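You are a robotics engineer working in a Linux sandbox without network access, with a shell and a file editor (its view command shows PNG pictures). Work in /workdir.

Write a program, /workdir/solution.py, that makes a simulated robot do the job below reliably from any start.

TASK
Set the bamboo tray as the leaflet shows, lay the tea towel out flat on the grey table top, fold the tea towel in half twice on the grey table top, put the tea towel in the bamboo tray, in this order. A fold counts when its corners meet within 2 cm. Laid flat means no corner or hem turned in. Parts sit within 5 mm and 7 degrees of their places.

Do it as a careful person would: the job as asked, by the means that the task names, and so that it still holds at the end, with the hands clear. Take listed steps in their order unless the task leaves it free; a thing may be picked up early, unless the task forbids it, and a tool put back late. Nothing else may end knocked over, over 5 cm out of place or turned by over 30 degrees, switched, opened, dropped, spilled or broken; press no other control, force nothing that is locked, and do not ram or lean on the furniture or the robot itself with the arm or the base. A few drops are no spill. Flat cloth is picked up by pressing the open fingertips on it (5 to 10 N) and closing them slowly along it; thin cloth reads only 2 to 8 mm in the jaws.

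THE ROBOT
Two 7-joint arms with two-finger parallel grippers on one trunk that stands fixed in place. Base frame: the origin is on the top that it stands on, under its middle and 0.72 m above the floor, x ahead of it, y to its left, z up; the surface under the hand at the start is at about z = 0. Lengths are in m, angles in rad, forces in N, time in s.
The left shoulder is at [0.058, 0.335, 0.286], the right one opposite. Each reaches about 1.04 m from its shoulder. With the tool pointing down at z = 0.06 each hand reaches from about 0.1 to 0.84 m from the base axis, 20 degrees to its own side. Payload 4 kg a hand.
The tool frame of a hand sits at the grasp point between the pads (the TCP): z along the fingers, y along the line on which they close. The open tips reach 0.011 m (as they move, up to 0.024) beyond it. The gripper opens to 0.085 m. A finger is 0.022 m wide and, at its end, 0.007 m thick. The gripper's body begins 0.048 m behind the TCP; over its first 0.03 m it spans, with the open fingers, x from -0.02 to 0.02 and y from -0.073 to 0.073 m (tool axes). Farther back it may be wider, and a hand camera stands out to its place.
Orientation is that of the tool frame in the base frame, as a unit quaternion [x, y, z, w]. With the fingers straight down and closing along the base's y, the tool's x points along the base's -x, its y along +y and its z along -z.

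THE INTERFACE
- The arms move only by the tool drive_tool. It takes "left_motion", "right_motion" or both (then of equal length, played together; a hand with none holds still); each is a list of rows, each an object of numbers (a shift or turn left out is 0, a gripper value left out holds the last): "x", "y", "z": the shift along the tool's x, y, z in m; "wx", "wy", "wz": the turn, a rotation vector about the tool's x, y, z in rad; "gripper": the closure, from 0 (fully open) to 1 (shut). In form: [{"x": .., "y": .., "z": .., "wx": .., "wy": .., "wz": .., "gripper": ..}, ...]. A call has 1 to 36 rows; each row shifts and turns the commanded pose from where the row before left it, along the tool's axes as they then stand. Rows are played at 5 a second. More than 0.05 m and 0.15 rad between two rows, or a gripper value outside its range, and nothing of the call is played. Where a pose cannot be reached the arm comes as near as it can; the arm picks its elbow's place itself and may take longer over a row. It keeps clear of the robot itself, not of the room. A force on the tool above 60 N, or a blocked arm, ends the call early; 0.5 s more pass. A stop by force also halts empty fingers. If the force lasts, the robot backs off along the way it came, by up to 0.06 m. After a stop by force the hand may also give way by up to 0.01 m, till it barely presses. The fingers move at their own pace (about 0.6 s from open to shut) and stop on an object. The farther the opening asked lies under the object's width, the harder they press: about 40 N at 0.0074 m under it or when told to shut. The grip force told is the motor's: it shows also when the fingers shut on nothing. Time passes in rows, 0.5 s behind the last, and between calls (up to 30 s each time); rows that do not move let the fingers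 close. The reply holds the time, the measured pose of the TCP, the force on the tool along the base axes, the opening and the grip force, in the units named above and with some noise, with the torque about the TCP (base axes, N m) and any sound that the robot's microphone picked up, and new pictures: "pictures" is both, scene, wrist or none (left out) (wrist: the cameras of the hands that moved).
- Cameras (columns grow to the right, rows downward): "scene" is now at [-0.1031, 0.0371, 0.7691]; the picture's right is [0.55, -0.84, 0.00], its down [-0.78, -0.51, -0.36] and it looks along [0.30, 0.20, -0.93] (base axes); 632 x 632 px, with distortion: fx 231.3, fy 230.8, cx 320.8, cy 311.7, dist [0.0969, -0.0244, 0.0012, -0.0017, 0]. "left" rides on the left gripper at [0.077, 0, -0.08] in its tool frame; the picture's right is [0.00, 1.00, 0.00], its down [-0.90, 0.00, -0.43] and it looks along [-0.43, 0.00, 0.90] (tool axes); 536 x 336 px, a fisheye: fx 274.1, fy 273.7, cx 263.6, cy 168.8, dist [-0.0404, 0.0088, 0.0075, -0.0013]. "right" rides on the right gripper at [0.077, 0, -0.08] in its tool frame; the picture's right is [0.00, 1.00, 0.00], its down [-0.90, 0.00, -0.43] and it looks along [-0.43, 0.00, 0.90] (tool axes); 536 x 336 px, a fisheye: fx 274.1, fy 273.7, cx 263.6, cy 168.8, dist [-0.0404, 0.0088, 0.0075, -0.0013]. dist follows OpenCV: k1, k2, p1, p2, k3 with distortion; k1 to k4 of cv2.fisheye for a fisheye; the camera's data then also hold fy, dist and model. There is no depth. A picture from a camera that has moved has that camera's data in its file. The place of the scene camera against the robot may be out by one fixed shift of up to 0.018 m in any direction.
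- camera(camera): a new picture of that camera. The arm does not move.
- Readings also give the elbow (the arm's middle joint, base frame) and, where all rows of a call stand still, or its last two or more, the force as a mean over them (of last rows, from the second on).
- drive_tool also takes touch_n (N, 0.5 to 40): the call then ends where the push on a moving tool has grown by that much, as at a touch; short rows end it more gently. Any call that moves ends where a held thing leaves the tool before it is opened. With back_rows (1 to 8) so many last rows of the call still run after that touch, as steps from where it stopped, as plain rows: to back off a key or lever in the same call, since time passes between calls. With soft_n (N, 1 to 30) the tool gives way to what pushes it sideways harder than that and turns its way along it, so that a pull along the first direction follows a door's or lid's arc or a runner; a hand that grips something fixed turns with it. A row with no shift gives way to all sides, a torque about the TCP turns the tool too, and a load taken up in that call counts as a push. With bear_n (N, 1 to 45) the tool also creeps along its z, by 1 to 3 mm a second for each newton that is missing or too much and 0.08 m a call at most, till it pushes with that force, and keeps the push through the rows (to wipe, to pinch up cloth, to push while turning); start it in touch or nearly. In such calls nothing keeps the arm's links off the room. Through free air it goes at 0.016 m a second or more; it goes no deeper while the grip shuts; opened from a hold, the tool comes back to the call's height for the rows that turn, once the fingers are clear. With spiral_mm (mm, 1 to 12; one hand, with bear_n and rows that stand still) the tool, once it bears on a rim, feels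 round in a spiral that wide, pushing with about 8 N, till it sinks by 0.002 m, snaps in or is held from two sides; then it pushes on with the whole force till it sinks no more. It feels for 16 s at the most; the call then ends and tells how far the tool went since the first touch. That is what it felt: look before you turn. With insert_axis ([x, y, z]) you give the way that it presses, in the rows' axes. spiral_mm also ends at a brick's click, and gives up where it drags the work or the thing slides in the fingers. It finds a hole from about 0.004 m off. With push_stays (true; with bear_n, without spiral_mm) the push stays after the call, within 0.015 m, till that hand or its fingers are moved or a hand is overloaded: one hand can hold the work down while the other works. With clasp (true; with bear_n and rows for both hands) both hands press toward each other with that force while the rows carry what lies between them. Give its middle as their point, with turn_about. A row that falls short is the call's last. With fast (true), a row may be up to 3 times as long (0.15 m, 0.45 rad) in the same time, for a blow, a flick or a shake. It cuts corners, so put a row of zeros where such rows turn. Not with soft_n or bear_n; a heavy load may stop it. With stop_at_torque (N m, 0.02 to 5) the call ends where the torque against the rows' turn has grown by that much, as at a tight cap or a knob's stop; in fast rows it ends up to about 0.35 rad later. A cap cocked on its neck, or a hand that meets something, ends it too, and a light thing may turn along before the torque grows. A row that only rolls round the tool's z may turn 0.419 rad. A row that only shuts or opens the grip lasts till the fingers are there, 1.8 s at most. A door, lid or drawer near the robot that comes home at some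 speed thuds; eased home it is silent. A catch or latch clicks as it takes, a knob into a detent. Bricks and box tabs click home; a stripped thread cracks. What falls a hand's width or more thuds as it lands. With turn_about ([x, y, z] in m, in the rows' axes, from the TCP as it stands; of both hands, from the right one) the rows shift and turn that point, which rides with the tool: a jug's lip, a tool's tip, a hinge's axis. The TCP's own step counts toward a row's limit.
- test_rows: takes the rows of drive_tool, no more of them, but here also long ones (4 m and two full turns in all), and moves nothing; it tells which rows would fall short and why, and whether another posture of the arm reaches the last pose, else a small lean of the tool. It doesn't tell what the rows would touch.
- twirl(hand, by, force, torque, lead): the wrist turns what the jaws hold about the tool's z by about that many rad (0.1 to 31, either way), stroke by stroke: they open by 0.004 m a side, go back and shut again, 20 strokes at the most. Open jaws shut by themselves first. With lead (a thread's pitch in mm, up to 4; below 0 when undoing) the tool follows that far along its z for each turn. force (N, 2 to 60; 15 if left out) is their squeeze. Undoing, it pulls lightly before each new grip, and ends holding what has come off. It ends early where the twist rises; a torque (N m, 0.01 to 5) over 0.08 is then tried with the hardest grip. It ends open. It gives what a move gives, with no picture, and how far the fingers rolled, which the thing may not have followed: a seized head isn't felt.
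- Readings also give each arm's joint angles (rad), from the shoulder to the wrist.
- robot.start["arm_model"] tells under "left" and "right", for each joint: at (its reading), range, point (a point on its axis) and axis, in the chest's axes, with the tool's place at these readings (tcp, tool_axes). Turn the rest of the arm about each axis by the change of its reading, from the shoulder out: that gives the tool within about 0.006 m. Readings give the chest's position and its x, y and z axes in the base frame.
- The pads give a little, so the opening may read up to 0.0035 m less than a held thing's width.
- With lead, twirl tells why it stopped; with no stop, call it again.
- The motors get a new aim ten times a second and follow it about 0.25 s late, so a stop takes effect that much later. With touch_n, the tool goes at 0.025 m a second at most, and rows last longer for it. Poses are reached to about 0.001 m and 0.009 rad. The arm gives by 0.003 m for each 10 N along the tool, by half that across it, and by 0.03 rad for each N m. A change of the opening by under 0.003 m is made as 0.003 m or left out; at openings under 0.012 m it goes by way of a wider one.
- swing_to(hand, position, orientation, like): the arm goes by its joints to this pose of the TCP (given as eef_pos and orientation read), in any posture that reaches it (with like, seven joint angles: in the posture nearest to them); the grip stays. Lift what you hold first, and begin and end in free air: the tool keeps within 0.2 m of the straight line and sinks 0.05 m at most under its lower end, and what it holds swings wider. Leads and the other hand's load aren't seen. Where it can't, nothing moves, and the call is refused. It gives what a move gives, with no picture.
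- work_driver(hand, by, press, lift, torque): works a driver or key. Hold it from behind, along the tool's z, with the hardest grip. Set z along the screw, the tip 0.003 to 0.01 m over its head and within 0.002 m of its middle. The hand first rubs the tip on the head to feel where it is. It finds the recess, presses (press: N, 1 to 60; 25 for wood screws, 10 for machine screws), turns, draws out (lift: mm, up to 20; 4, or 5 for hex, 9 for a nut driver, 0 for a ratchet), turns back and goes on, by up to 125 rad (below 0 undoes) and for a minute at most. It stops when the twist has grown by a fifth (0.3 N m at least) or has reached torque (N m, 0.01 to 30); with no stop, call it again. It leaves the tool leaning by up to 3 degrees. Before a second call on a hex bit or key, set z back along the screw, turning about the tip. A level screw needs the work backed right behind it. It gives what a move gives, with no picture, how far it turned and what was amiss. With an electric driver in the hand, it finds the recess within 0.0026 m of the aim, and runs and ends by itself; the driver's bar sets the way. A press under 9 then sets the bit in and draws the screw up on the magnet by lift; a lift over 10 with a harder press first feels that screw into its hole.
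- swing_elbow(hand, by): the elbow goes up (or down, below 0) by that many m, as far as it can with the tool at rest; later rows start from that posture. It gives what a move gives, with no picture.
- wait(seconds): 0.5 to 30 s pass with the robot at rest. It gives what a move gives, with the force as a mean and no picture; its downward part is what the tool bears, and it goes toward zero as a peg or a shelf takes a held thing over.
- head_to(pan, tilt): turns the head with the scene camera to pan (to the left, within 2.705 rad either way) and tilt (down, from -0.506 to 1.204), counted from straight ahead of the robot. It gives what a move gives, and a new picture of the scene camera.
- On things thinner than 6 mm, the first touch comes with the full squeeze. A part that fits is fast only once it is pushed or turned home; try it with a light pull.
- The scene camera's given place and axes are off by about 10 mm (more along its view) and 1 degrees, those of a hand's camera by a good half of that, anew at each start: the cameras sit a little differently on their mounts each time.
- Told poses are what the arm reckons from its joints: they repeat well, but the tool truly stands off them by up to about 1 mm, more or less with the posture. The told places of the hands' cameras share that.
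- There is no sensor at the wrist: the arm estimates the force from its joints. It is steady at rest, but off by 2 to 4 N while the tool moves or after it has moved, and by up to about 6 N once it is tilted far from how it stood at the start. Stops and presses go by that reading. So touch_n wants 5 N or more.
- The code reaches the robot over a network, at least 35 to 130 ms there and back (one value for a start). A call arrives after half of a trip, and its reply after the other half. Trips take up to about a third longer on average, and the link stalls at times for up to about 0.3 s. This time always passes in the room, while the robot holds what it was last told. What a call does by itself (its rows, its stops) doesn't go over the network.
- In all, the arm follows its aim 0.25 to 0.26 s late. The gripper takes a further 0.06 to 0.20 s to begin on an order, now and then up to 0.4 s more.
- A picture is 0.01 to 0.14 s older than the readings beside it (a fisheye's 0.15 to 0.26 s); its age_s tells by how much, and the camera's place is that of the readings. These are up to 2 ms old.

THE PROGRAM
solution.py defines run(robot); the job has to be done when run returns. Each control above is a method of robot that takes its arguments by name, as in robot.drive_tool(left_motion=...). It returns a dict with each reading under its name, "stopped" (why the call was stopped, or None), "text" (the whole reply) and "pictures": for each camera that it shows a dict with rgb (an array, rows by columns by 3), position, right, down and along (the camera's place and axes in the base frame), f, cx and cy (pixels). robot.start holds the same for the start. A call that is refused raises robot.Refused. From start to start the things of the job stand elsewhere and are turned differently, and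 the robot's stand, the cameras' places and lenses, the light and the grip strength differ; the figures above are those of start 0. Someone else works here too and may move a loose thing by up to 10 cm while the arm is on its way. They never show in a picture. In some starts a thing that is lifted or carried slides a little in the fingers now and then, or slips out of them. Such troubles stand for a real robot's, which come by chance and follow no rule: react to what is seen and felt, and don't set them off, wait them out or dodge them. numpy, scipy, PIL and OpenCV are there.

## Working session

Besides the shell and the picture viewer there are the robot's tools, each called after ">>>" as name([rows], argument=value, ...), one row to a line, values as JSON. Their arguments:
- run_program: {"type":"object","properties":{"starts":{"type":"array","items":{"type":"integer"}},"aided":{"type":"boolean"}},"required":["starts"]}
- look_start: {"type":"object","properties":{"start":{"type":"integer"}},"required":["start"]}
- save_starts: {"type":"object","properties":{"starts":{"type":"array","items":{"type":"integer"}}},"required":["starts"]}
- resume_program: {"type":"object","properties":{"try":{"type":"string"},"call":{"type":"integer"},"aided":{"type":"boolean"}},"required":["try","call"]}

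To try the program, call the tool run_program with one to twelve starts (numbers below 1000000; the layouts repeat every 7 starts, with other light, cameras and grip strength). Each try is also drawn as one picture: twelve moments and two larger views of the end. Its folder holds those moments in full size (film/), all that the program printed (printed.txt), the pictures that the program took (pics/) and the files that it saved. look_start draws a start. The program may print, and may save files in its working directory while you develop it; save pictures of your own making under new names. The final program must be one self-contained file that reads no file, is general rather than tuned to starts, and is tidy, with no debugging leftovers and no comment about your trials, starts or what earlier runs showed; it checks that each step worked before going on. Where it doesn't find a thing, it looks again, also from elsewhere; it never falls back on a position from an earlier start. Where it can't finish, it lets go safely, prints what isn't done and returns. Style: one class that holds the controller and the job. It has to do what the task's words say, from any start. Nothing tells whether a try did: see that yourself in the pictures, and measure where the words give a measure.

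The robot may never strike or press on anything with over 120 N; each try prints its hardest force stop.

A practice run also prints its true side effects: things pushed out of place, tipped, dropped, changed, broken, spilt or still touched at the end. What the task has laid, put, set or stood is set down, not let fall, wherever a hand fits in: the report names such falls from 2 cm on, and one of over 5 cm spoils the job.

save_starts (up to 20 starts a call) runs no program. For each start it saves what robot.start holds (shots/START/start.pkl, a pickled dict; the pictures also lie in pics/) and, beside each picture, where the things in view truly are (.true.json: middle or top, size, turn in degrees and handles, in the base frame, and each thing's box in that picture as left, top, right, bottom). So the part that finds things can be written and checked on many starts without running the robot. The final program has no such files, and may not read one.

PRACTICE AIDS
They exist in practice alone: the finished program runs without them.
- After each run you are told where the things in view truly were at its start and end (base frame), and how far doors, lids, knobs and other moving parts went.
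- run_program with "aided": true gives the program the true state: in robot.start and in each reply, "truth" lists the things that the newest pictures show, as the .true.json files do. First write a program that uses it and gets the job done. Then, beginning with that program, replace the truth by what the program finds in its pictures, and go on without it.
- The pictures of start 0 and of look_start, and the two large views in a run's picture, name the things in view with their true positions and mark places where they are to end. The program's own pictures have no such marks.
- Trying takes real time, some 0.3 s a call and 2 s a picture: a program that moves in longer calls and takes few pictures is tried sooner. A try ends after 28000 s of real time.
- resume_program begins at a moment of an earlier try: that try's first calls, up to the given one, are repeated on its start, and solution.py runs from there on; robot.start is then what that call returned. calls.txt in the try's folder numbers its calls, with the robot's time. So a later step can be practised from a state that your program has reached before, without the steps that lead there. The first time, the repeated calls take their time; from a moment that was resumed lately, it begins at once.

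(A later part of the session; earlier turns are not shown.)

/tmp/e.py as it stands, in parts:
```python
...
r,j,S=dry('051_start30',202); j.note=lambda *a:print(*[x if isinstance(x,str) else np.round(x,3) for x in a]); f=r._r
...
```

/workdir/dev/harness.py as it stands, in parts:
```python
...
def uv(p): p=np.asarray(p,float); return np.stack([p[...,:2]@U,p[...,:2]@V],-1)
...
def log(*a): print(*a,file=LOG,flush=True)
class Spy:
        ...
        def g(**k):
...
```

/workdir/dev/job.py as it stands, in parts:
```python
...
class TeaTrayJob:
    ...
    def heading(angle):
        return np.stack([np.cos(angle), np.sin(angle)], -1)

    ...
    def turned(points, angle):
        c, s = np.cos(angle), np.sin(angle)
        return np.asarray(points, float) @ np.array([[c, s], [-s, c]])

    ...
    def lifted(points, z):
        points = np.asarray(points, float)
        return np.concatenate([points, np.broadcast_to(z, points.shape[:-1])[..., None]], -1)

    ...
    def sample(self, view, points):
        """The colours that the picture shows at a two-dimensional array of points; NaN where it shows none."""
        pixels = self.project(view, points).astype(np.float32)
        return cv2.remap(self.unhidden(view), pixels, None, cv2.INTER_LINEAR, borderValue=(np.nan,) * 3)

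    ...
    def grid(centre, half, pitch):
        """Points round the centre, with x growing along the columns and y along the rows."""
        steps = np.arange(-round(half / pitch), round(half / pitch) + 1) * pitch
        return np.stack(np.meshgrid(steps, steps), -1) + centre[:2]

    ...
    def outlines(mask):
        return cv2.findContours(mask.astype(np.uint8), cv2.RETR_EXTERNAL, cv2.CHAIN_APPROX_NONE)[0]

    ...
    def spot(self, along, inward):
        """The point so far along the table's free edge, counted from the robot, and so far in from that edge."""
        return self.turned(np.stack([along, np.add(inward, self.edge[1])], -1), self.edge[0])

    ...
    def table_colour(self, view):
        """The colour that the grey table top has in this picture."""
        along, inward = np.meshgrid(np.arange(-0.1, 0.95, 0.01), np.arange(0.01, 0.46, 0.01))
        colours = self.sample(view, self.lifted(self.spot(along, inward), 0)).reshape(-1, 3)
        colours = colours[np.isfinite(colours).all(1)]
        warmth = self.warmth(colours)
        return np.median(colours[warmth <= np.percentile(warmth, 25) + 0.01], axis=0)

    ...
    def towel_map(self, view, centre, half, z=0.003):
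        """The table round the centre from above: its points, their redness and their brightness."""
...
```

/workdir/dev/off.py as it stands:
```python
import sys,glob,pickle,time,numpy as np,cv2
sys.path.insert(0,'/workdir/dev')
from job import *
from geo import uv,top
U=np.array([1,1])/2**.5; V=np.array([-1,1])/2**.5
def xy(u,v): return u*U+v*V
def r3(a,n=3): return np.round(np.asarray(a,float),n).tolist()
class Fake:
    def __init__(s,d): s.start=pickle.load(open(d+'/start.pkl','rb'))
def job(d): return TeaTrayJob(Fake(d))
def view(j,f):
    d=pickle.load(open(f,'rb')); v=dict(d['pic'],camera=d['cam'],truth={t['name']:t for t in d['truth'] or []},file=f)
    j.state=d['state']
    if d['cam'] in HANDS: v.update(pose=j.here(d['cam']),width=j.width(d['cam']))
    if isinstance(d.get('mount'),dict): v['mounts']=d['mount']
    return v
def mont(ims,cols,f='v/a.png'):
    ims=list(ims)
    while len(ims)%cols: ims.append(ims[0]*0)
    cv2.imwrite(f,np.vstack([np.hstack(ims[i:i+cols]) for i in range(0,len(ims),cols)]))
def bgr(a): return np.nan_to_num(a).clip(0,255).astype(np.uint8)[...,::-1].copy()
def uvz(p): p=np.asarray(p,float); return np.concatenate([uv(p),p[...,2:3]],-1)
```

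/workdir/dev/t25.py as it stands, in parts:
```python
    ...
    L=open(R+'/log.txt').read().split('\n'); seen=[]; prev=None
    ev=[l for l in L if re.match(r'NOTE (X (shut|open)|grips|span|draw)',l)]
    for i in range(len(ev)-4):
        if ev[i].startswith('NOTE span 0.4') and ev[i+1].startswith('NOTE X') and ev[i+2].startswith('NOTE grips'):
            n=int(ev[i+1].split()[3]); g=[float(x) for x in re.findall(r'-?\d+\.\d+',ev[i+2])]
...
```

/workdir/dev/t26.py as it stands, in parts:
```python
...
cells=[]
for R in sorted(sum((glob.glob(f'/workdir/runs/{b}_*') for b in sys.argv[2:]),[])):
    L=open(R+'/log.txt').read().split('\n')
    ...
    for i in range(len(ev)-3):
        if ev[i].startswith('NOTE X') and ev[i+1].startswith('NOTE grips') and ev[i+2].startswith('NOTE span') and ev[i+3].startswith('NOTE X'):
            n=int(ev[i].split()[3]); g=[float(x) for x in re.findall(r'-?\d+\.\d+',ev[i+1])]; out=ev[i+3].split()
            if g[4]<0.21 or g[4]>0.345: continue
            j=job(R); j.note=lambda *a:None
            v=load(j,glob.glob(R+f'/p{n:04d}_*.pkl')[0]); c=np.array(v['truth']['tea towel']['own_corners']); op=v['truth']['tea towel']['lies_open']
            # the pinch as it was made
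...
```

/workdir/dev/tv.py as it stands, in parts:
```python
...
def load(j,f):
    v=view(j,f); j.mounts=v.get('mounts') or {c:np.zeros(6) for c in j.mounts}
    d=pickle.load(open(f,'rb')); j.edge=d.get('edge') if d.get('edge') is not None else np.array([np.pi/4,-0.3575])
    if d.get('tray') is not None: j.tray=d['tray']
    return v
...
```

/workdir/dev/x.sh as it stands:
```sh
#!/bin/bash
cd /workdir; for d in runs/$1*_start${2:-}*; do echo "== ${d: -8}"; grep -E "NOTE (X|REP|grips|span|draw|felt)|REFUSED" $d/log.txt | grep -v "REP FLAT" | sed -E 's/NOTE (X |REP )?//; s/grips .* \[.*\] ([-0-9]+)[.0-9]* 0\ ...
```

```bash
cd /workdir; cat dev/c6.py; echo ----; cat dev/c5.py; echo; cat mkr.sh; cat src/35_rings.py | sed -n 130,265p
```

```text
def run(robot):
    r=Spy(robot); j=r.job=TeaTrayJob(r); END[0]=930
    try:
        j.survey(); j.set_tray(); j.clear_table(); r.towel=True
        while j.state['time_s']<END[0]-120:
            j.held=[]; j.draw_out(j.search_towel()); j.held=[j.here('left')[:2]]
            t=j.spread_towel(); m=j.margins(t); rep(j,'FLAT'); j.SKEW=rng.choice([0.17,0.34]); log('NOTE X k',j.SKEW)
            if not j.fold_lengthwise(t,m): continue
            s=j.see_towel(); rep(j,'FOLD1'); m=np.array([m[1][::-1],m[0]])
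            c=np.array(r.truth['tea towel']['own_corners'])
            if max(np.linalg.norm(c[0]-c[1]),np.linalg.norm(c[2]-c[3]))>0.03: continue
            if rng.random()<0.5:
                for e,p in enumerate(j.towel_corners(s,m)[0]): j.iron(p,[-1,2*e-1]@j.towel_axes(s)/2**.5,0.003)
                s=j.see_towel(); rep(j,'IRON1')
            j.fold_crosswise(s,m); p=j.see_towel(); rep(j,'FOLD2')
            j.iron(j.outer_corner(p,(0,1)),[-1,1]@j.towel_axes(p)/2**.5,0.006); p=j.see_towel(); rep(j,'IRON2')
            j.stow(p); j.see_recess(); rep(j,'STOWED')
    except RuntimeError as e: log('NOTE X end',e)
----
def dogs(j,t):
    c=np.array(j.robot.truth['tea towel']['own_corners']); I=j.towel_corners(t,j.margins(t)).reshape(4,2); ax=j.towel_axes(t); out={}
    for i,s in zip(I,np.array([[-1,-1],[-1,1],[1,-1],[1,1]])):
        k=np.linalg.norm(c[:,:2]-i,axis=1).argmin(); d=s@ax/2**.5
        out[int(k)]=dict(c=i,d=d,tip=(i-c[k,:2])@d,side=(i-c[k,:2])@j.turned(d,np.pi/2),z=c[k,2],g=any(np.linalg.norm(h-i)<0.09 for h in j.held))
    return out
def dtxt(D): return ' '.join(f"{k}{'*' if D[k]['g'] else ':'}{D[k]['tip']*1e3:.0f}/{D[k]['side']*1e3:.0f}/z{D[k]['z']*1e3:.0f}" for k in sorted(D))
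rng=np.random.default_rng(int(time.time()*1e6)%2**31)
def flatten(j,r,end,lays):
    while j.state['time_s']<end:
        t=j.see_towel()
        for again in (0,1):
            if t is None or not j.lies_open(t): log('NOTE X shut',r.n,r.truth['tea towel']['lies_open']); break
            D=dogs(j,t); ready=j.lies_ready(t); m=j.margins(t); whole=m.sum(1).min()>0.031
            log('NOTE X',('open','iron')[again],r.n,dtxt(D),'seen %.0f'%(j.turned_in(t)*1e3),'R'*int(ready)+'W'*int(whole))
            bad=[d for d in D.values() if d['tip']>0.012]
            if not (ready and whole): break
            if not bad: return t
            if again or any(d['z']<0.008 or d['tip']>0.04 for d in bad): break
            for d in bad: j.iron(d['c'],d['d'])
            t=j.see_towel()
        j.ASIDE=rng.choice([0.02,0.035]); j.LOW=rng.choice([0.034,0.048]); log('NOTE X a%.0fl%.0f'%(j.ASIDE*1e3,j.LOW*1e3))
        lays=j.open_up(t,lays)
def run(robot):
    r=Spy(robot); j=r.job=TeaTrayJob(r); j.survey()
    try: j.set_tray()
    except RuntimeError as e: log('NOTE X tray',e); return
    j.clear_table(); r.towel=True; j.draw_out(j.search_towel(),[]); j.held=[j.here('left')[:2]]; end=j.state['time_s']+700; lays=0
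    while True:
        t=flatten(j,r,end,lays)
        if t is None: return
        j.OVER=rng.random()<0.35; rep(j,'FLAT'); j.fold_lengthwise(t); s=j.see_towel(); rep(j,'FOLD1'+'over'*int(j.OVER))
        j.draw_out(s,[]); j.held=[j.here('left')[:2]]

#!/bin/bash
cd /workdir; cat > dev/body.py; python3 dev/mkres.py dev/body.py > dev/exp.py && ./mk.sh dev/exp.py
        hover = self.pose(foot[:2] - 0.012 * self.heading(yaw), max(0.11, foot[2] + part["height"] + 0.055), yaw)
        self.rise("left", 0.15)
        self.move("left", self.pose(hover, 0.15, yaw), hover, opening=opening)
        foot = self.part_near([self.look("left")], name, foot)
        if foot is None:
            return None
        self.move("left", self.pose(foot, hover[2] - 0.012, yaw))
        if not self.move("left", self.pose(foot, foot[2] + above, yaw), step=0.005, touch_n=7):
            return None
        self.set_opening(["left"], 0, rows=4)
        if not self.holds(name):
            self.set_opening(["left"], opening, rows=2)
            return None
        pose = self.here("left")
        return (foot - pose[:3]) @ self.tool_axes(pose) * [1, 0, 1]

    def holds(self, name):
        return abs(self.width("left") - self.PARTS[name]["grip"]) < 0.004

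    def carry(self, held, yaw, *feet, **options):
        """Takes the foot of the held part through these places."""
        axes = self.tool_axes(self.pose((0, 0), 0, yaw))
        return self.move("left", *(np.r_[foot - axes @ held, yaw, 0, 0] for foot in feet), **options)

    def lower(self, held, yaw, foot):
        """Lowers the held part toward this place till it touches; gives how far above the place that was."""
        self.carry(held, yaw, foot - 0.006 * UP, step=0.002, touch_n=5)
        return self.here("left")[2] - held[2] - foot[2]

    def mouth_for(self, view, name):
        """Where the part is to enter its well or vessel, if that shows where it is expected."""
        part, seat = self.PARTS[name], self.seat_of(name)
        if "into" in part:
            foot = self.part_near([view], part["into"], self.seat_of(part["into"]))
            if foot is None:
                return None
            return np.r_[foot[:2] + np.clip(seat - foot, -0.001, 0.001)[:2], foot[2] + self.PARTS[part["into"]]["height"]]
        place, score = self.peak(*self.ring_scores([view], seat, 0.008, self.BLOCK, [self.WELL_RADII[part["well"]]]))
        self.note('well',name,place-seat[:2],score)
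        return np.r_[place, self.BLOCK] if score > 0.3 and np.abs(place - seat[:2]).max() < 0.006 else None

    def place_part(self, name, held):
        """Carries the held part to its seat and lets it go there; False if it was lost or would not go in."""
        part = self.PARTS[name]
        below = [other for other in self.placed if self.PARTS[other]["well"] == part["well"]]
        top = max([self.RIM] + [self.PARTS[other]["seat"] + self.PARTS[other]["height"] for other in below])
        for _ in range(3):
            seat = self.seat_of(name)
            yaw = self.roomy_yaw(seat + held[2] * UP, part["grip"] + 0.02, self.tray[2], below)
            beside = self.on_tray(self.WELLS[part["well"]] - [0.01, 0.085])
            high = max(self.carrying_height(self.here("left"), beside), top + 0.02)
            self.rise("left", high + held[2])
            self.carry(held, yaw, self.lifted(beside, high), self.lifted(beside, top + 0.02), step=0.03)
            if not self.holds(name):
                return False
            mouth = self.mouth_for(self.look("left"), name)
            if mouth is not None:
                break
            self.find_tray()
        else:
            return False
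        self.carry(held, yaw, self.lifted(mouth[:2], top + 0.02), mouth + 0.014 * UP, step=0.02)
        if not self.holds(name):
            return False
        allowed = 0.0035
        short = self.lower(held, yaw, self.lifted(mouth[:2], seat[2]))
        self.note('short',name,short)
        if allowed < short < mouth[2] - seat[2] + 0.006 and self.holds(name):
            self.drive({"left": [{}, {}]}, bear_n=8, spiral_mm=3)
            short = self.here("left")[2] - held[2] - seat[2]
            self.note('short',name,short,self.state['stopped'] or '')
        if not (-0.004 < short < allowed and self.holds(name)):
            return False
        self.set_opening(["left"], part["grip"] + 0.02, rows=3)
        return True

    def set_aside(self, name, held):
        """Stands the held part on the flat floor of the tray's recess, where it can be gripped anew."""
        yaw, spot = self.here("left")[3], self.lifted(self.on_tray(self.RECESS), self.FLOOR)
        high = self.carrying_height(self.here("left"), spot)
        self.rise("left", high + held[2])
        self.carry(held, yaw, self.lifted(spot[:2], high), spot + 0.02 * UP, step=0.03)
        if self.holds(name):
            self.lower(held, yaw, spot - 0.006 * UP)
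        self.set_opening(["left"], self.PARTS[name]["grip"] + 0.02, rows=3)

    def is_seated(self, name):
        """Looks at the part from close above, and at the tray from afar; a part beside its seat counts as loose."""
        part, seat, yaw = self.PARTS[name], self.seat_of(name), self.here("left")[3]
        high = max(0.135, seat[2] + part["height"] + 0.06)
        self.rise("left", high)
        for turn in (0, 1.5):
            facing = yaw - turn * np.sign(self.wrap(yaw - self.outward("left", self.here("left"))))
            self.move("left", self.pose(seat[:2] - 0.012 * self.heading(facing), high, facing), opening=0.085)
            view = self.look("left")
            self.find_tray([well for well in self.free_wells() if well != part["well"]])
            seat = self.seat_of(name)
            foot = self.part_near([view], name, seat, 0.014)
            if foot is not None:
                self.loose[name] = foot
                if np.linalg.norm(foot - seat) < (0.0045 if "into" in part else 0.0036):
                    return True
        return False

    def set_part(self, name):
        """Sets the part in its place; one that has once gone astray may lean, and is first stood on a flat floor."""
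        last_seen, astray = self.spot(0.3, 0.14), False
        for _ in range(8):
            if name not in self.loose:
                self.rise("left", 0.18)
                self.search_parts(name, last_seen)
            last_seen = self.loose[name]
            held = self.pick_part(name)
            if held is None:
                continue
            may_lean = astray and np.linalg.norm(last_seen[:2] - self.on_tray(self.RECESS)) > 0.04
            if not may_lean and self.place_part(name, held):
                if self.is_seated(name):
                    self.placed.append(name)
                    del self.loose[name]
                    return
                last_seen = self.seat_of(name)
            else:
                if self.holds(name):
                    self.set_aside(name, held)
                last_seen = self.here("left")
                self.rise("left", 0.18)
                self.set_opening(["left"], 0.085)
            astray = True
        raise RuntimeError(f"the {name} could not be set in its place")

    def note(self, *a):
        log('NOTE', *[x if isinstance(x, str) else r3(x, 4) for x in a])

    def mark(self, tag):
        mark(self, tag)
```

```bash
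cd /workdir; cat dev/t18.py; dev/x.sh 062 | grep -E "^(==|draw|  open|  iron|  STOWED)" | cut -c1-200
```

```text
# t18.py cols H res run:n ... close views
import sys; sys.path.insert(0,'/workdir/dev')
from tv import *
ims=[]
for a in sys.argv[4:]:
    R,n=a.split(':'); R=glob.glob('/workdir/runs/'+R.replace('_','_start'))[0]; j=job(R); j.note=lambda *a:None
    v=load(j,glob.glob(R+f'/p{int(n):04d}_*.pkl')[0]); c=np.array(v['truth']['tea towel']['own_corners']); H,res=float(sys.argv[2]),float(sys.argv[3]); m=uv(np.array(v['truth']['tea towel']['centre']))
    g=j.grid(m,H,res)[::-1]; im=bgr(j.sample(v,j.lifted(g[...,:1]*U+g[...,1:]*V,0.005))); im=(im*(150/max(60,j.table_colour(v).mean()))).clip(0,255).astype(np.uint8)
    px=lambda p:(int(round((uv(p)[0]-m[0]+H)/res)),int(round((m[1]+H-uv(p)[1])/res)))
    for k,p in enumerate(c): cv2.circle(im,px(p),2,[(0,0,255),(0,160,0),(255,0,0),(0,0,0)][k],-1)
    cv2.putText(im,a,(2,12),0,0.45,(0,0,0),1); ims.append(im)
mont(ims,int(sys.argv[1]))
== start110
draw .51 g40:37 s41 .58 g75:27 s28
  open 268 0:1/-2/z2 1*5/-2/z14 2*2/1/z6 3:4/2/z3 seen 2/3 R
  iron 280 0:2/-3/z2 1*5/-1/z9 2*3/0/z6 3:4/1/z3 seen 4/4 R
  STOWED 353 01:-1/-1|2 02:-11/-1|12 03:-6/6|11 12:-11/-1|11 13:-6/7|10 23:5/8|9 z [13 11 9 7] 0.28 0.035 folded [-4.0 -0.0] [10.0 2.0] [4.0 3.0] 367 swing_to REFUSED it found no way there; nothing mo
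== start111
draw .5 g67:38 s42 .59 g-2:24 s24 .84 g-7:23 s23
  open 266 0:2/-3/z1 1:1/1/z1 2*2/6/z12 3*10/-6/z15 seen 13/8  g87:31 s31
  open 283 0:3/-0/z3 1*8/-3/z15 2*2/3/z13 3:2/1/z2 seen 5/3 R
  iron 295 0:4/-0/z2 1*5/-2/z11 2*0/1/z4 3:2/1/z2 seen 3/3 R
  STOWED 368 01:-11/4|12 02:-13/1|15 03:-13/6|16 12:-1/-3|7 13:-1/1|7 23:0/4|4 z [15 14 8 7] 0.28 0.028 folded [-5.0 -7.0] [12.0 -2.0] [4.0 3.0] done 772.5 
== start112
draw .52 g68:38 s42 .58 g75:30 .59 g76:29 s29 .93 g3:31 s31
  open 318 0:-2/3/z1 1*3/0/z10 2*4/2/z9 3:3/2/z3 seen 2/3 R
  iron 330 0:-1/2/z1 1*2/-1/z8 2*3/1/z8 3:3/3/z2 seen 2/4 R
  STOWED 403 01:-1/1|2 02:-6/-2|7 03:-3/4|6 12:-5/-4|6 13:-1/3|4 23:4/6|8 z [11 10 9 7] 0.28 0.027 folded [-3.0 -3.0] [8.0 -1.0] [4.0 3.0] done 884.4 
== start113
draw .53 g70:37 s42 .59 g88:30 s32
  open 249 0:-4/6/z1 1*4/-1/z14 2*10/5/z18 3:4/2/z4 seen 4/8 R
  iron 261 0:-3/5/z1 1*2/-1/z10 2*5/-1/z9 3:5/2/z4 seen 3/4 R
  STOWED 334 01:-2/4|5 02:-4/1|7 03:-3/8|10 12:-2/-2|4 13:-1/5|6 23:1/7|7 z [12 10 7 7] 0.27 0.028 folded [-5.0 -5.0] [4.0 -1.0] [4.0 3.0] done 689.1 
== start114
draw .45 g70:38 s42 .59 g76:31 s32
  open 250 0:-4/3/z1 1*7/-4/z15 2*15/9/z17 3:5/2/z2 seen 4/7 R
  iron 262 0:-1/-4/z5 1*4/-3/z9 2*12/9/z17 3:3/2/z2 seen 4/6 
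  STOWED 335 01:-6/5|9 02:-6/-2|8 03:-6/1|11 12:0/-7|7 13:1/-4|7 23:1/4|6 z [16 13 12 7] 0.28 0.028 folded [-1.0 -2.0] [9.0 0.0] [4.0 3.0] done 704.6 
== start115
draw .49 g66:38 s42 .6 g78:32 .61 g79:30 s30 .77 g10:19 s19 .66 g4:19 .65 g-2:19 s25 .78 draw .3 draw .3 draw .37 draw .46 g64:35 .47 g64:33 s39 .53 g11:27 s31
  open 404 0:1/4/z8 1*20/-1/z13 2*2/5/z14 3:4/-3/z1 seen 9/14 R
  iron 416 0:1/3/z6 1*9/0/z14 2*1/2/z8 3:3/-2/z1 seen 3/3 R
  STOWED 489 01:-10/6|17 02:-19/1|24 03:-23/9|31 12:-9/-5|10 13:-13/4|15 23:-4/8|11 z [26 13 12 7] 0.28 0.033 folded [-2.0 0.0] [19.0 -2.0] [4.0 3.0] done 1146.1 
== start116
draw .48 g68:38 s42 .6 g80:31 s32
  open 251 0:-1/-1/z1 1*6/-2/z13 2*3/3/z13 3:3/1/z2 seen 3/8 R
  iron 263 0:1/-3/z1 1*4/-2/z10 2*2/4/z11 3:4/-0/z2 seen 2/8 
  STOWED 336 01:-3/1|4 02:-8/-3|9 03:-4/3|7 12:-6/-4|7 13:-1/1|4 23:4/6|7 z [12 10 9 7] 0.28 0.028 folded [-3.0 -4.0] [9.0 -1.0] [4.0 3.0] done 719.8 
== start117
draw .48 g70:37 s42 .6 g82:31 s33
  open 250 0:-1/-2/z3 1*9/-2/z14 2*11/15/z21 3:2/1/z2 seen 9/8  g6:31 s31
  open 267 0*0/-2/z7 1:3/-0/z1 2:3/-4/z1 3*19/4/z19 seen 9/13 R
  iron 283 0*-1/-1/z4 1:3/-1/z1 2:3/-3/z1 3*8/-2/z14 seen 2/6 
  STOWED 356 01:11/3|14 02:8/1|10 03:11/-5|12 12:-3/-1|12 13:-1/-8|11 23:2/-6|8 z [12 19 7 11] 0.28 0.035 folded [3.0 -3.0] [5.0 0.0] [4.0 4.0] done 773.1 
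== start118
draw .46 g67:38 s42 .61 g79:30 s32
  open 249 0:-2/1/z1 1*9/-3/z15 2*8/9/z18 3:2/0/z3 seen 4/8 R
  iron 261 0:-1/-1/z1 1*6/-1/z12 2*2/3/z11 3:3/0/z3 seen 4/3 R
  STOWED 335 01:-13/27|30 02:-24/17|29 03:28/20|35 12:-11/-10|15 13:41/-7|42 23:52/3|52 z [7 10 9 7] 0.28 0.04 folded [-1.0 4.0] [-17.0 -17.0] [5.0 4.0] done 674.5 
== start119
draw .47 g69:38 s42 .57 g79:31 s32
  open 249 0:-2/-0/z1 1*7/-3/z15 2*6/4/z12 3:2/2/z3 seen 4/4 R
  iron 261 0:-2/-0/z1 1*2/-1/z10 2*3/2/z8 3:3/1/z3 seen 3/6 R
  STOWED 334 01:-6/4|9 02:-10/-3|14 03:-6/3|12 12:-4/-7|9 13:0/-1|4 23:4/6|7 z [17 11 8 7] 0.28 0.028 folded [-3.0 -3.0] [9.0 0.0] [4.0 3.0] done 674.2 
== start120
draw .47 g68:38 s42 .62 g82:31 s32 .9 g6:31 s31
  open 306 0*4/-4/z13 1:2/1/z1 2:2/1/z1 3*14/-3/z8 seen 9/7 R
  iron 318 0*-0/-1/z8 1:2/0/z1 2:1/1/z1 3*11/-4/z5 seen 7/9 R
  STOWED 391 01:7/4|12 02:13/-1|13 03:13/-4|13 12:6/-5|12 13:6/-8|14 23:-1/-4|4 z [7 16 7 7] 0.27 0.025 folded [1.0 -2.0] [2.0 5.0] [4.0 4.0] done 818.5 
== start121
draw .45 g49:37 s42 .55 g68:29 s29 .93 g3:31 s31
  open 306 0*-4/-3/z8 1:7/-5/z1 2:3/5/z1 3*23/4/z18 seen 12/17  g2:30 s31
  open 323 0:-3/2/z1 1*16/3/z10 2*2/4/z7 3:6/2/z1 seen 5/11 R
  iron 339 0:-2/-3/z1 1*8/3/z10 2*1/2/z6 3:3/3/z1 seen 2/10 R g0:31 s32
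  open 356 0*2/-5/z18 1:3/-5/z1 2:1/0/z1 3*16/2/z17 seen 4/17 R
  iron 372 0*-0/-4/z14 1:0/-2/z1 2:-0/-1/z1 3*8/2/z17 seen 2/3 R
  STOWED 445 01:19/4|20 02:-7/1|9 03:1/-3|3 12:-26/-2|27 13:-18/-6|19 23:8/-4|11 z [17 19 11 17] 0.28 0.035 folded [5.0 -4.0] [-18.0 -9.0] [5.0 4.0] done 928.5 
```

```bash
cd /workdir; grep -E "NOTE X shut" runs/062_start1{12,20,21,15}/log.txt runs/066_start1{28,31}/log.txt | cut -c1-70 | tr '\n' ';' | sed 's/runs\///g; s/\/log.txt:NOTE X shut//g'; python3 dev/t18.py 4 0.22 0.0011 066_123:249 066_125:249 066_124:249 066_131:296 062_120:289 062_121:289 062_112:301 066_128:295 2>&1 | tail -1
```

```text
062_start112 257 0.52;062_start112 273 0.58;062_start112 284 0.59;062_start112 301 0.93;062_start120 256 0.47;062_start120 272 0.62;062_start120 289 0.9;062_start121 256 0.45;062_start121 272 0.55;062_start121 289 0.93;062_start115 216 0.49;062_start115 232 0.6;062_start115 243 0.61;062_start115 260 0.77;062_start115 277 0.66;062_start115 288 0.65;062_start115 306 0.78;062_start115 320 0.3;062_start115 332 0.3;062_start115 346 0.37;062_start115 360 0.46;062_start115 371 0.47;062_start115 387 0.53;066_start128 230 0.52;066_start128 246 0.61;066_start128 262 0.48;066_start128 278 0.48;066_start128 295 0.86;066_start128 313 0.58;066_start128 330 0.39;066_start128 344 0.41;066_start128 360 0.45;066_start128 371 0.44;066_start128 388 0.76;066_start128 550 0.37;066_start131 234 0.51;066_start131 250 0.58;066_start131 265 0.35;066_start131 279 0.49;066_start131 296 0.87;
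```

View /workdir/v/a.png

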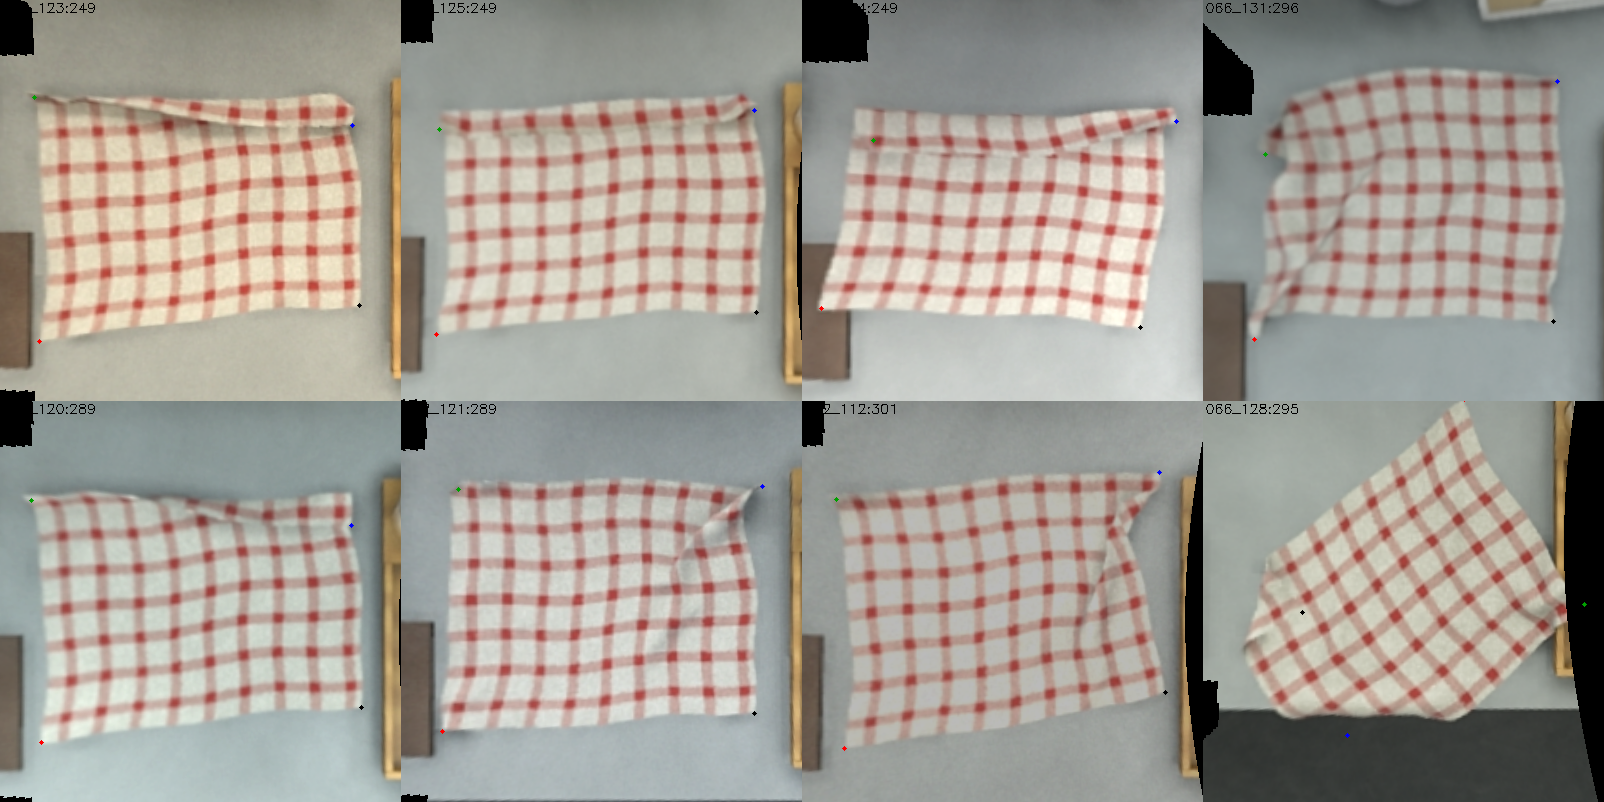

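```bash
cd /workdir; cat > dev/t27.py <<'E'
# diagonal lay-out: left grip before, tip after, outcome of the next lay-out
import sys,re; sys.path.insert(0,'/workdir/dev')
from tv import *
cells=[]
for R in sorted(sum((glob.glob(f'/workdir/runs/{b}_*') for b in sys.argv[2:]),[])):
    L=open(R+'/log.txt').read().split('\n')
    ev=[l for l in L if re.match(r'NOTE (X (shut|open)|grips|span|draw)',l)]
    for i in range(2,len(ev)-4):
        if ev[i].startswith('NOTE span 0.4') and ev[i+1].startswith('NOTE X') and ev[i+2].startswith('NOTE grips'):
            nx=[e for e in ev[i+3:i+6] if e.startswith('NOTE X')]
            if not nx: break
            out=nx[0].split(); j=job(R); j.note=lambda *a:None; ims=[]; txt=''
            for a,b in((ev[i-2],ev[i-1]),(ev[i+1],ev[i+2])):
                n=int(a.split()[3]); g=[float(x) for x in re.findall(r'-?\d+\.\d+',b)]
                v=load(j,glob.glob(R+f'/p{n:04d}_*.pkl')[0]); c=np.array(v['truth']['tea towel']['own_corners'])
                mid=j.spot(g[1],g[2]); d=j.heading(j.edge[0]+np.radians(g[3])); p=mid+d*g[4]/2
                H,res=0.06,0.0008; m=uv(p)-[0,0.015]; G=j.grid(m,H,res)[::-1]; im=bgr(j.sample(v,j.lifted(G[...,:1]*U+G[...,1:]*V,0.005))); im=(im*(150/max(60,j.table_colour(v).mean()))).clip(0,255).astype(np.uint8)
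                px=lambda p:(int(round((uv(p)[0]-m[0]+H)/res)),int(round((m[1]+H-uv(p)[1])/res)))
                for k,q in enumerate(c): cv2.circle(im,px(q),3,[(0,0,255),(0,160,0),(255,0,0),(0,0,0)][k],-1)
                nn=j.turned(d,np.pi/2)
                for s in(-1,1): cv2.line(im,px(p+s*0.019*nn+0.011*d),px(p+s*0.019*nn-0.011*d),(255,255,0),2)
                tm=j.towel_map(v,p,0.2)
                for o in j.outlines(tm['area']):
                    pts=tm['points'][o[:,0,1],o[:,0,0]]; cv2.polylines(im,[np.array([px(q) for q in pts])],True,(0,200,200),1)
                k=np.linalg.norm(c[:,:2]-p,axis=1).argmin()
                txt+=f' | {k} along {(c[k,:2]-p)@d*1e3:3.0f} side {(c[k,:2]-p)@nn*1e3:3.0f} z{c[k,2]*1e3:2.0f}'
                ims.append(im)
            im=np.vstack(ims); ok=out[2]=='open'
            cv2.putText(im,R.split('start')[1]+' '+('OK' if ok else out[4]),(2,12),0,0.45,(0,120,0) if ok else (0,0,255),2)
            cells.append((ok,im)); print(R[-8:],ok,txt,ev[i].split()[2:])
            break
mont([c[1] for c in sorted(cells,key=lambda c:c[0])],int(sys.argv[1]))
E
python3 dev/t27.py 12 062 066 | sort -k2,2
```

```text
start111 False  | 2 along  15 side   2 z 1 | 1 along   9 side -30 z 1 ['0.4252', '0.002', '0.002']
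start112 False  | 2 along  15 side  -2 z 1 | 2 along  29 side  -4 z 2 ['0.422', '0.0027', '0.0027']
start115 False  | 2 along  18 side   5 z 1 | 2 along  16 side -10 z 1 ['0.4249', '0.0019', '0.0027']
start120 False  | 2 along  16 side  -5 z 1 | 2 along  17 side -25 z 1 ['0.4257', '0.0024', '0.0024']
start121 False  | 2 along  13 side  -8 z 1 | 2 along  28 side  -2 z 2 ['0.4219', '0.0023', '0.0046']
start123 False  | 2 along  16 side   2 z 1 | 2 along  14 side -14 z 1 ['0.4237', '0.0024', '0.0024']
start124 False  | 2 along  16 side -15 z 1 | 2 along   9 side -15 z 8 ['0.4251', '0.0028', '0.0025']
start125 False  | 2 along   7 side -15 z 1 | 2 along  11 side -20 z 3 ['0.4248', '0.003', '0.0027']
start128 False  | 2 along  17 side  -1 z 1 | 2 along  29 side  -7 z 1 ['0.4244', '0.003', '0.003']
start131 False  | 2 along  15 side   3 z 1 | 2 along  27 side  -3 z 1 ['0.4252', '0.0028', '0.0024']
start110 True  | 2 along  19 side  -3 z 1 | 2 along  41 side -23 z 8 ['0.4171', '0.0023', '0.0023']
start113 True  | 2 along  15 side   7 z 1 | 2 along  15 side  -9 z22 ['0.4253', '0.0023', '0.0023']
start114 True  | 2 along  15 side  -0 z 1 | 2 along  15 side -14 z 1 ['0.4253', '0.0023', '0.0023']
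start116 True  | 2 along  16 side   5 z 1 | 2 along  14 side -20 z 2 ['0.4245', '0.0027', '0.0027']
start117 True  | 2 along  16 side  -0 z 1 | 2 along   8 side -19 z10 ['0.4252', '0.0024', '0.0028']
start118 True  | 2 along  16 side   4 z 1 | 2 along  22 side  -6 z 1 ['0.4253', '0.0024', '0.0024']
start119 True  | 2 along  19 side  -3 z 1 | 2 along  16 side -12 z10 ['0.4247', '0.0023', '0.0026']
start122 True  | 2 along  16 side   6 z 1 | 2 along  19 side  -8 z 1 ['0.4246', '0.0023', '0.0029']
start126 True  | 2 along  15 side  -1 z 1 | 2 along  18 side -12 z 5 ['0.4261', '0.0023', '0.0027']
start127 True  | 2 along  17 side  -0 z 1 | 2 along  22 side  -1 z 3 ['0.425', '0.0023', '0.0023']
start129 True  | 2 along  19 side  -5 z 1 | 2 along  20 side  -6 z 5 ['0.4249', '0.0024', '0.0024']
start132 True  | 2 along  15 side -13 z 1 | 2 along  21 side  -7 z 6 ['0.4248', '0.0024', '0.0028']
start133 True  | 2 along  12 side -13 z 1 | 2 along  22 side  -5 z12 ['0.4237', '0.0027', '0.0024']
```

View /workdir/v/a.png

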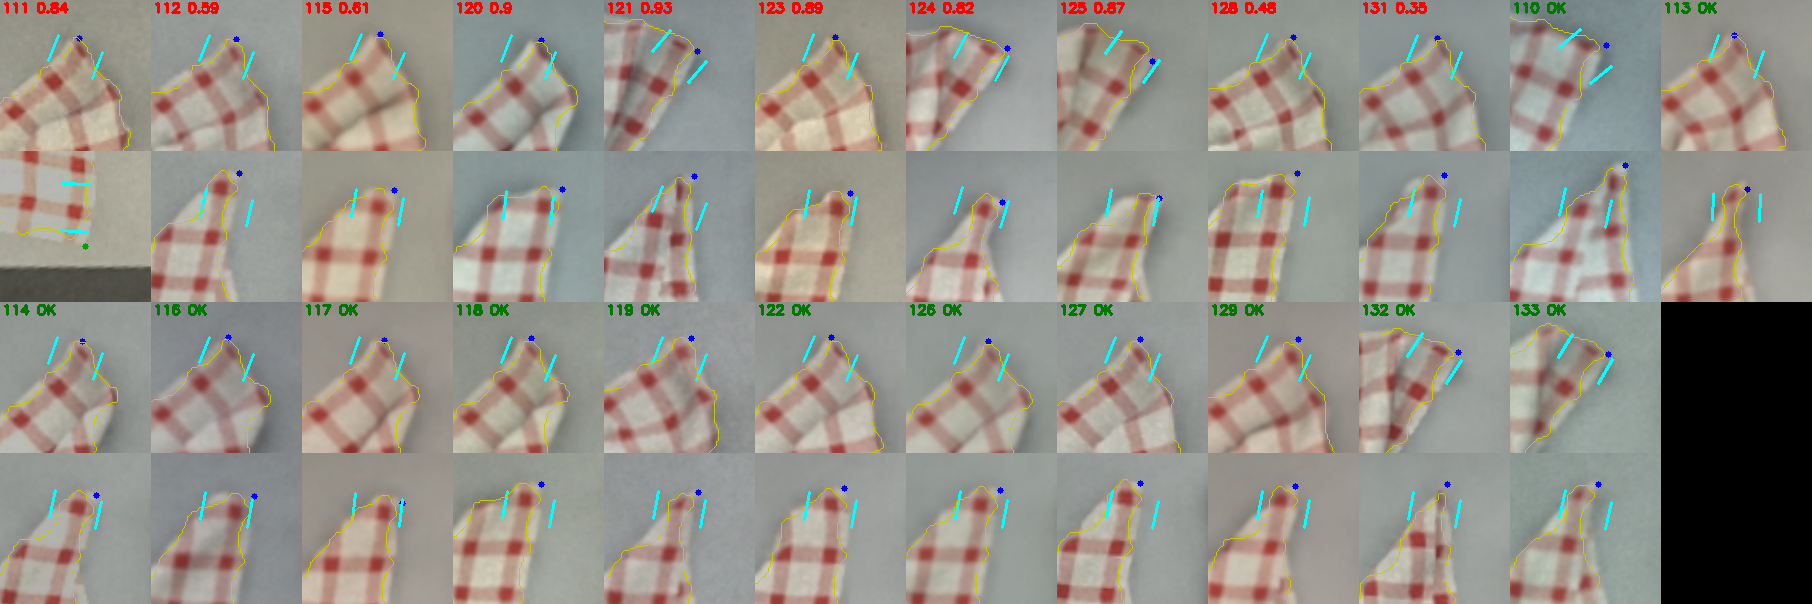

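```bash
cd /workdir; cp -r src dev/src_1250; cat dev/sub.py; cat dev/mkres.py; cat dev/ir.py; cat dev/body.py
```

```text
import re
def sub(path,name,new):
    s=open(path).read(); m=re.search(r'    def '+name+r'\(.*?(?=\n    def |\n    @|\Z)',s,re.S); assert m,name
    open(path,'w').write(s[:m.start()]+new.strip('\n')+('\n' if new else '')+s[m.end()+(0 if new else 1):])
def rep(path,*pairs):
    s=open(path).read()
    for a,b in zip(pairs[::2],pairs[1::2]):
        assert a in s,a
        s=s.replace(a,b)
    open(path,'w').write(s)
# mkres.py body.py: experiment that restores the state of whichever known run it is resumed in
import sys,glob,pickle,numpy as np
S={}
for R in sorted(glob.glob('/workdir/runs/*_start*')):
    if R.split('/')[-1] not in open('/workdir/dev/resumes.txt').read().split(): continue
    fs=sorted(glob.glob(R+'/p0*.pkl')); d=pickle.load(open(fs[-1],'rb'))
    sc=[f for f in fs if 'scene' in f][0]; key=round(float(pickle.load(open(sc,'rb'))['pic']['f']),3)
    S[key]=dict(mount={k:np.round(v,5).tolist() for k,v in d['mount'].items()},edge=None if d['edge'] is None else np.round(d['edge'],5).tolist(),tray=np.round(d['tray'],5).tolist())
print('STATES=',S)
print('''def begin(robot):
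    r=Spy(robot); j=r.job=TeaTrayJob(r); f=round(float(robot.camera(camera='scene')['pictures']['scene']['f']),3); restore(j,STATES[f]); return r,j''')
print(open(sys.argv[1]).read())
def cs(j,tag,I):
    j.robot.camera(camera='scene'); t=j.robot.truth.get('tea towel')
    if not t: print(tag,'unseen'); return
    c=np.array(t['own_corners']); out=[]
    for i,d in I:
        k=np.linalg.norm(c[:,:2]-i,axis=1).argmin(); out.append(f"{k}:{(i-c[k,:2])@d*1e3:.0f}/{(i-c[k,:2])@j.turned(d,np.pi/2)*1e3:.0f}/z{c[k,2]*1e3:.0f}")
    print(tag,round(j.state['time_s']),*out)
def corners(j):
    t=j.towel_map(j.look('right'),j.spot(0.31,0.2),0.34); P=j.towel_corners(t,j.margins(t))
    return [(P[e],(2*np.array(e)-1)@j.towel_axes(t)/2**.5) for e in np.ndindex(2,2)]
def close_view(j,p,d):
    yaw=j.bearing(d); reach=j.bearing(p-j.foot('right'))
    j.rise('right',0.1); j.move('right',j.viewpoint('right',j.lifted(p,0),0.12,reach+j.wrap(2*(yaw-reach))/2),opening=0.085); j.look('right')
def fresh(j,tag):
    t=j.see_towel(); P=j.towel_corners(t,j.margins(t)); I=[(P[e],(2*np.array(e)-1)@j.towel_axes(t)/2**.5) for e in np.ndindex(2,2)]
    h,c=j.turned_in(t); print(tag,round(j.state['time_s']),dtxt(dogs(j,t)),'seen',round(h*1e3),np.round(c.ravel()*1e3),np.round(uv(P.reshape(4,2))*1e3).tolist()); return I
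def cs(j,tag,I):
    j.robot.camera(camera='scene'); t=j.robot.truth.get('tea towel')
    if not t: print(tag,'unseen'); return
    c=np.array(t['own_corners']); out=[]
    for i,d in I:
        k=np.linalg.norm(c[:,:2]-i,axis=1).argmin(); out.append(f"{k}:{(i-c[k,:2])@d*1e3:.0f}/{(i-c[k,:2])@j.turned(d,np.pi/2)*1e3:.0f}/z{c[k,2]*1e3:.0f}")
    print(tag,round(j.state['time_s']),*out)
def corners(j):
    t=j.towel_map(j.look('right'),j.spot(0.31,0.2),0.34); P=j.towel_corners(t,j.margins(t))
    return [(P[e],(2*np.array(e)-1)@j.towel_axes(t)/2**.5) for e in np.ndindex(2,2)]
def close_view(j,p,d):
    yaw=j.bearing(d); reach=j.bearing(p-j.foot('right'))
    j.rise('right',0.1); j.move('right',j.viewpoint('right',j.lifted(p,0),0.12,reach+j.wrap(2*(yaw-reach))/2),opening=0.085); j.look('right')
def fresh(j,tag):
    t=j.see_towel(); P=j.towel_corners(t,j.margins(t)); I=[(P[e],(2*np.array(e)-1)@j.towel_axes(t)/2**.5) for e in np.ndindex(2,2)]
    h,c=j.turned_in(t); print(tag,round(j.state['time_s']),dtxt(dogs(j,t)),'seen',round(h*1e3),np.round(c.ravel()*1e3),np.round(uv(P.reshape(4,2))*1e3).tolist()); return I
def run(robot):
    r,j=begin(robot); I=fresh(j,'start')
    for k in range(3):
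        j.iron(*I[1]); I=fresh(j,'iron1')
    p,d=I[1]; yaw=j.bearing(d)+np.pi/2; yaw+=np.pi*(abs(j.wrap(yaw-j.bearing(p-j.foot('right'))))>np.pi/2)
    at=lambda s,z:j.reachable('right',j.pose(p+s*d,z,yaw),level=True)
    j.move('right',at(-0.04,0.08),at(-0.04,0.04),opening=0.0); j.move('right',at(-0.005,0.032),step=0.01)
    j.drive({'right':[{}]*6},bear_n=10); cs(j,'pressed',I); j.rise('right',0.08); I=fresh(j,'press')
```

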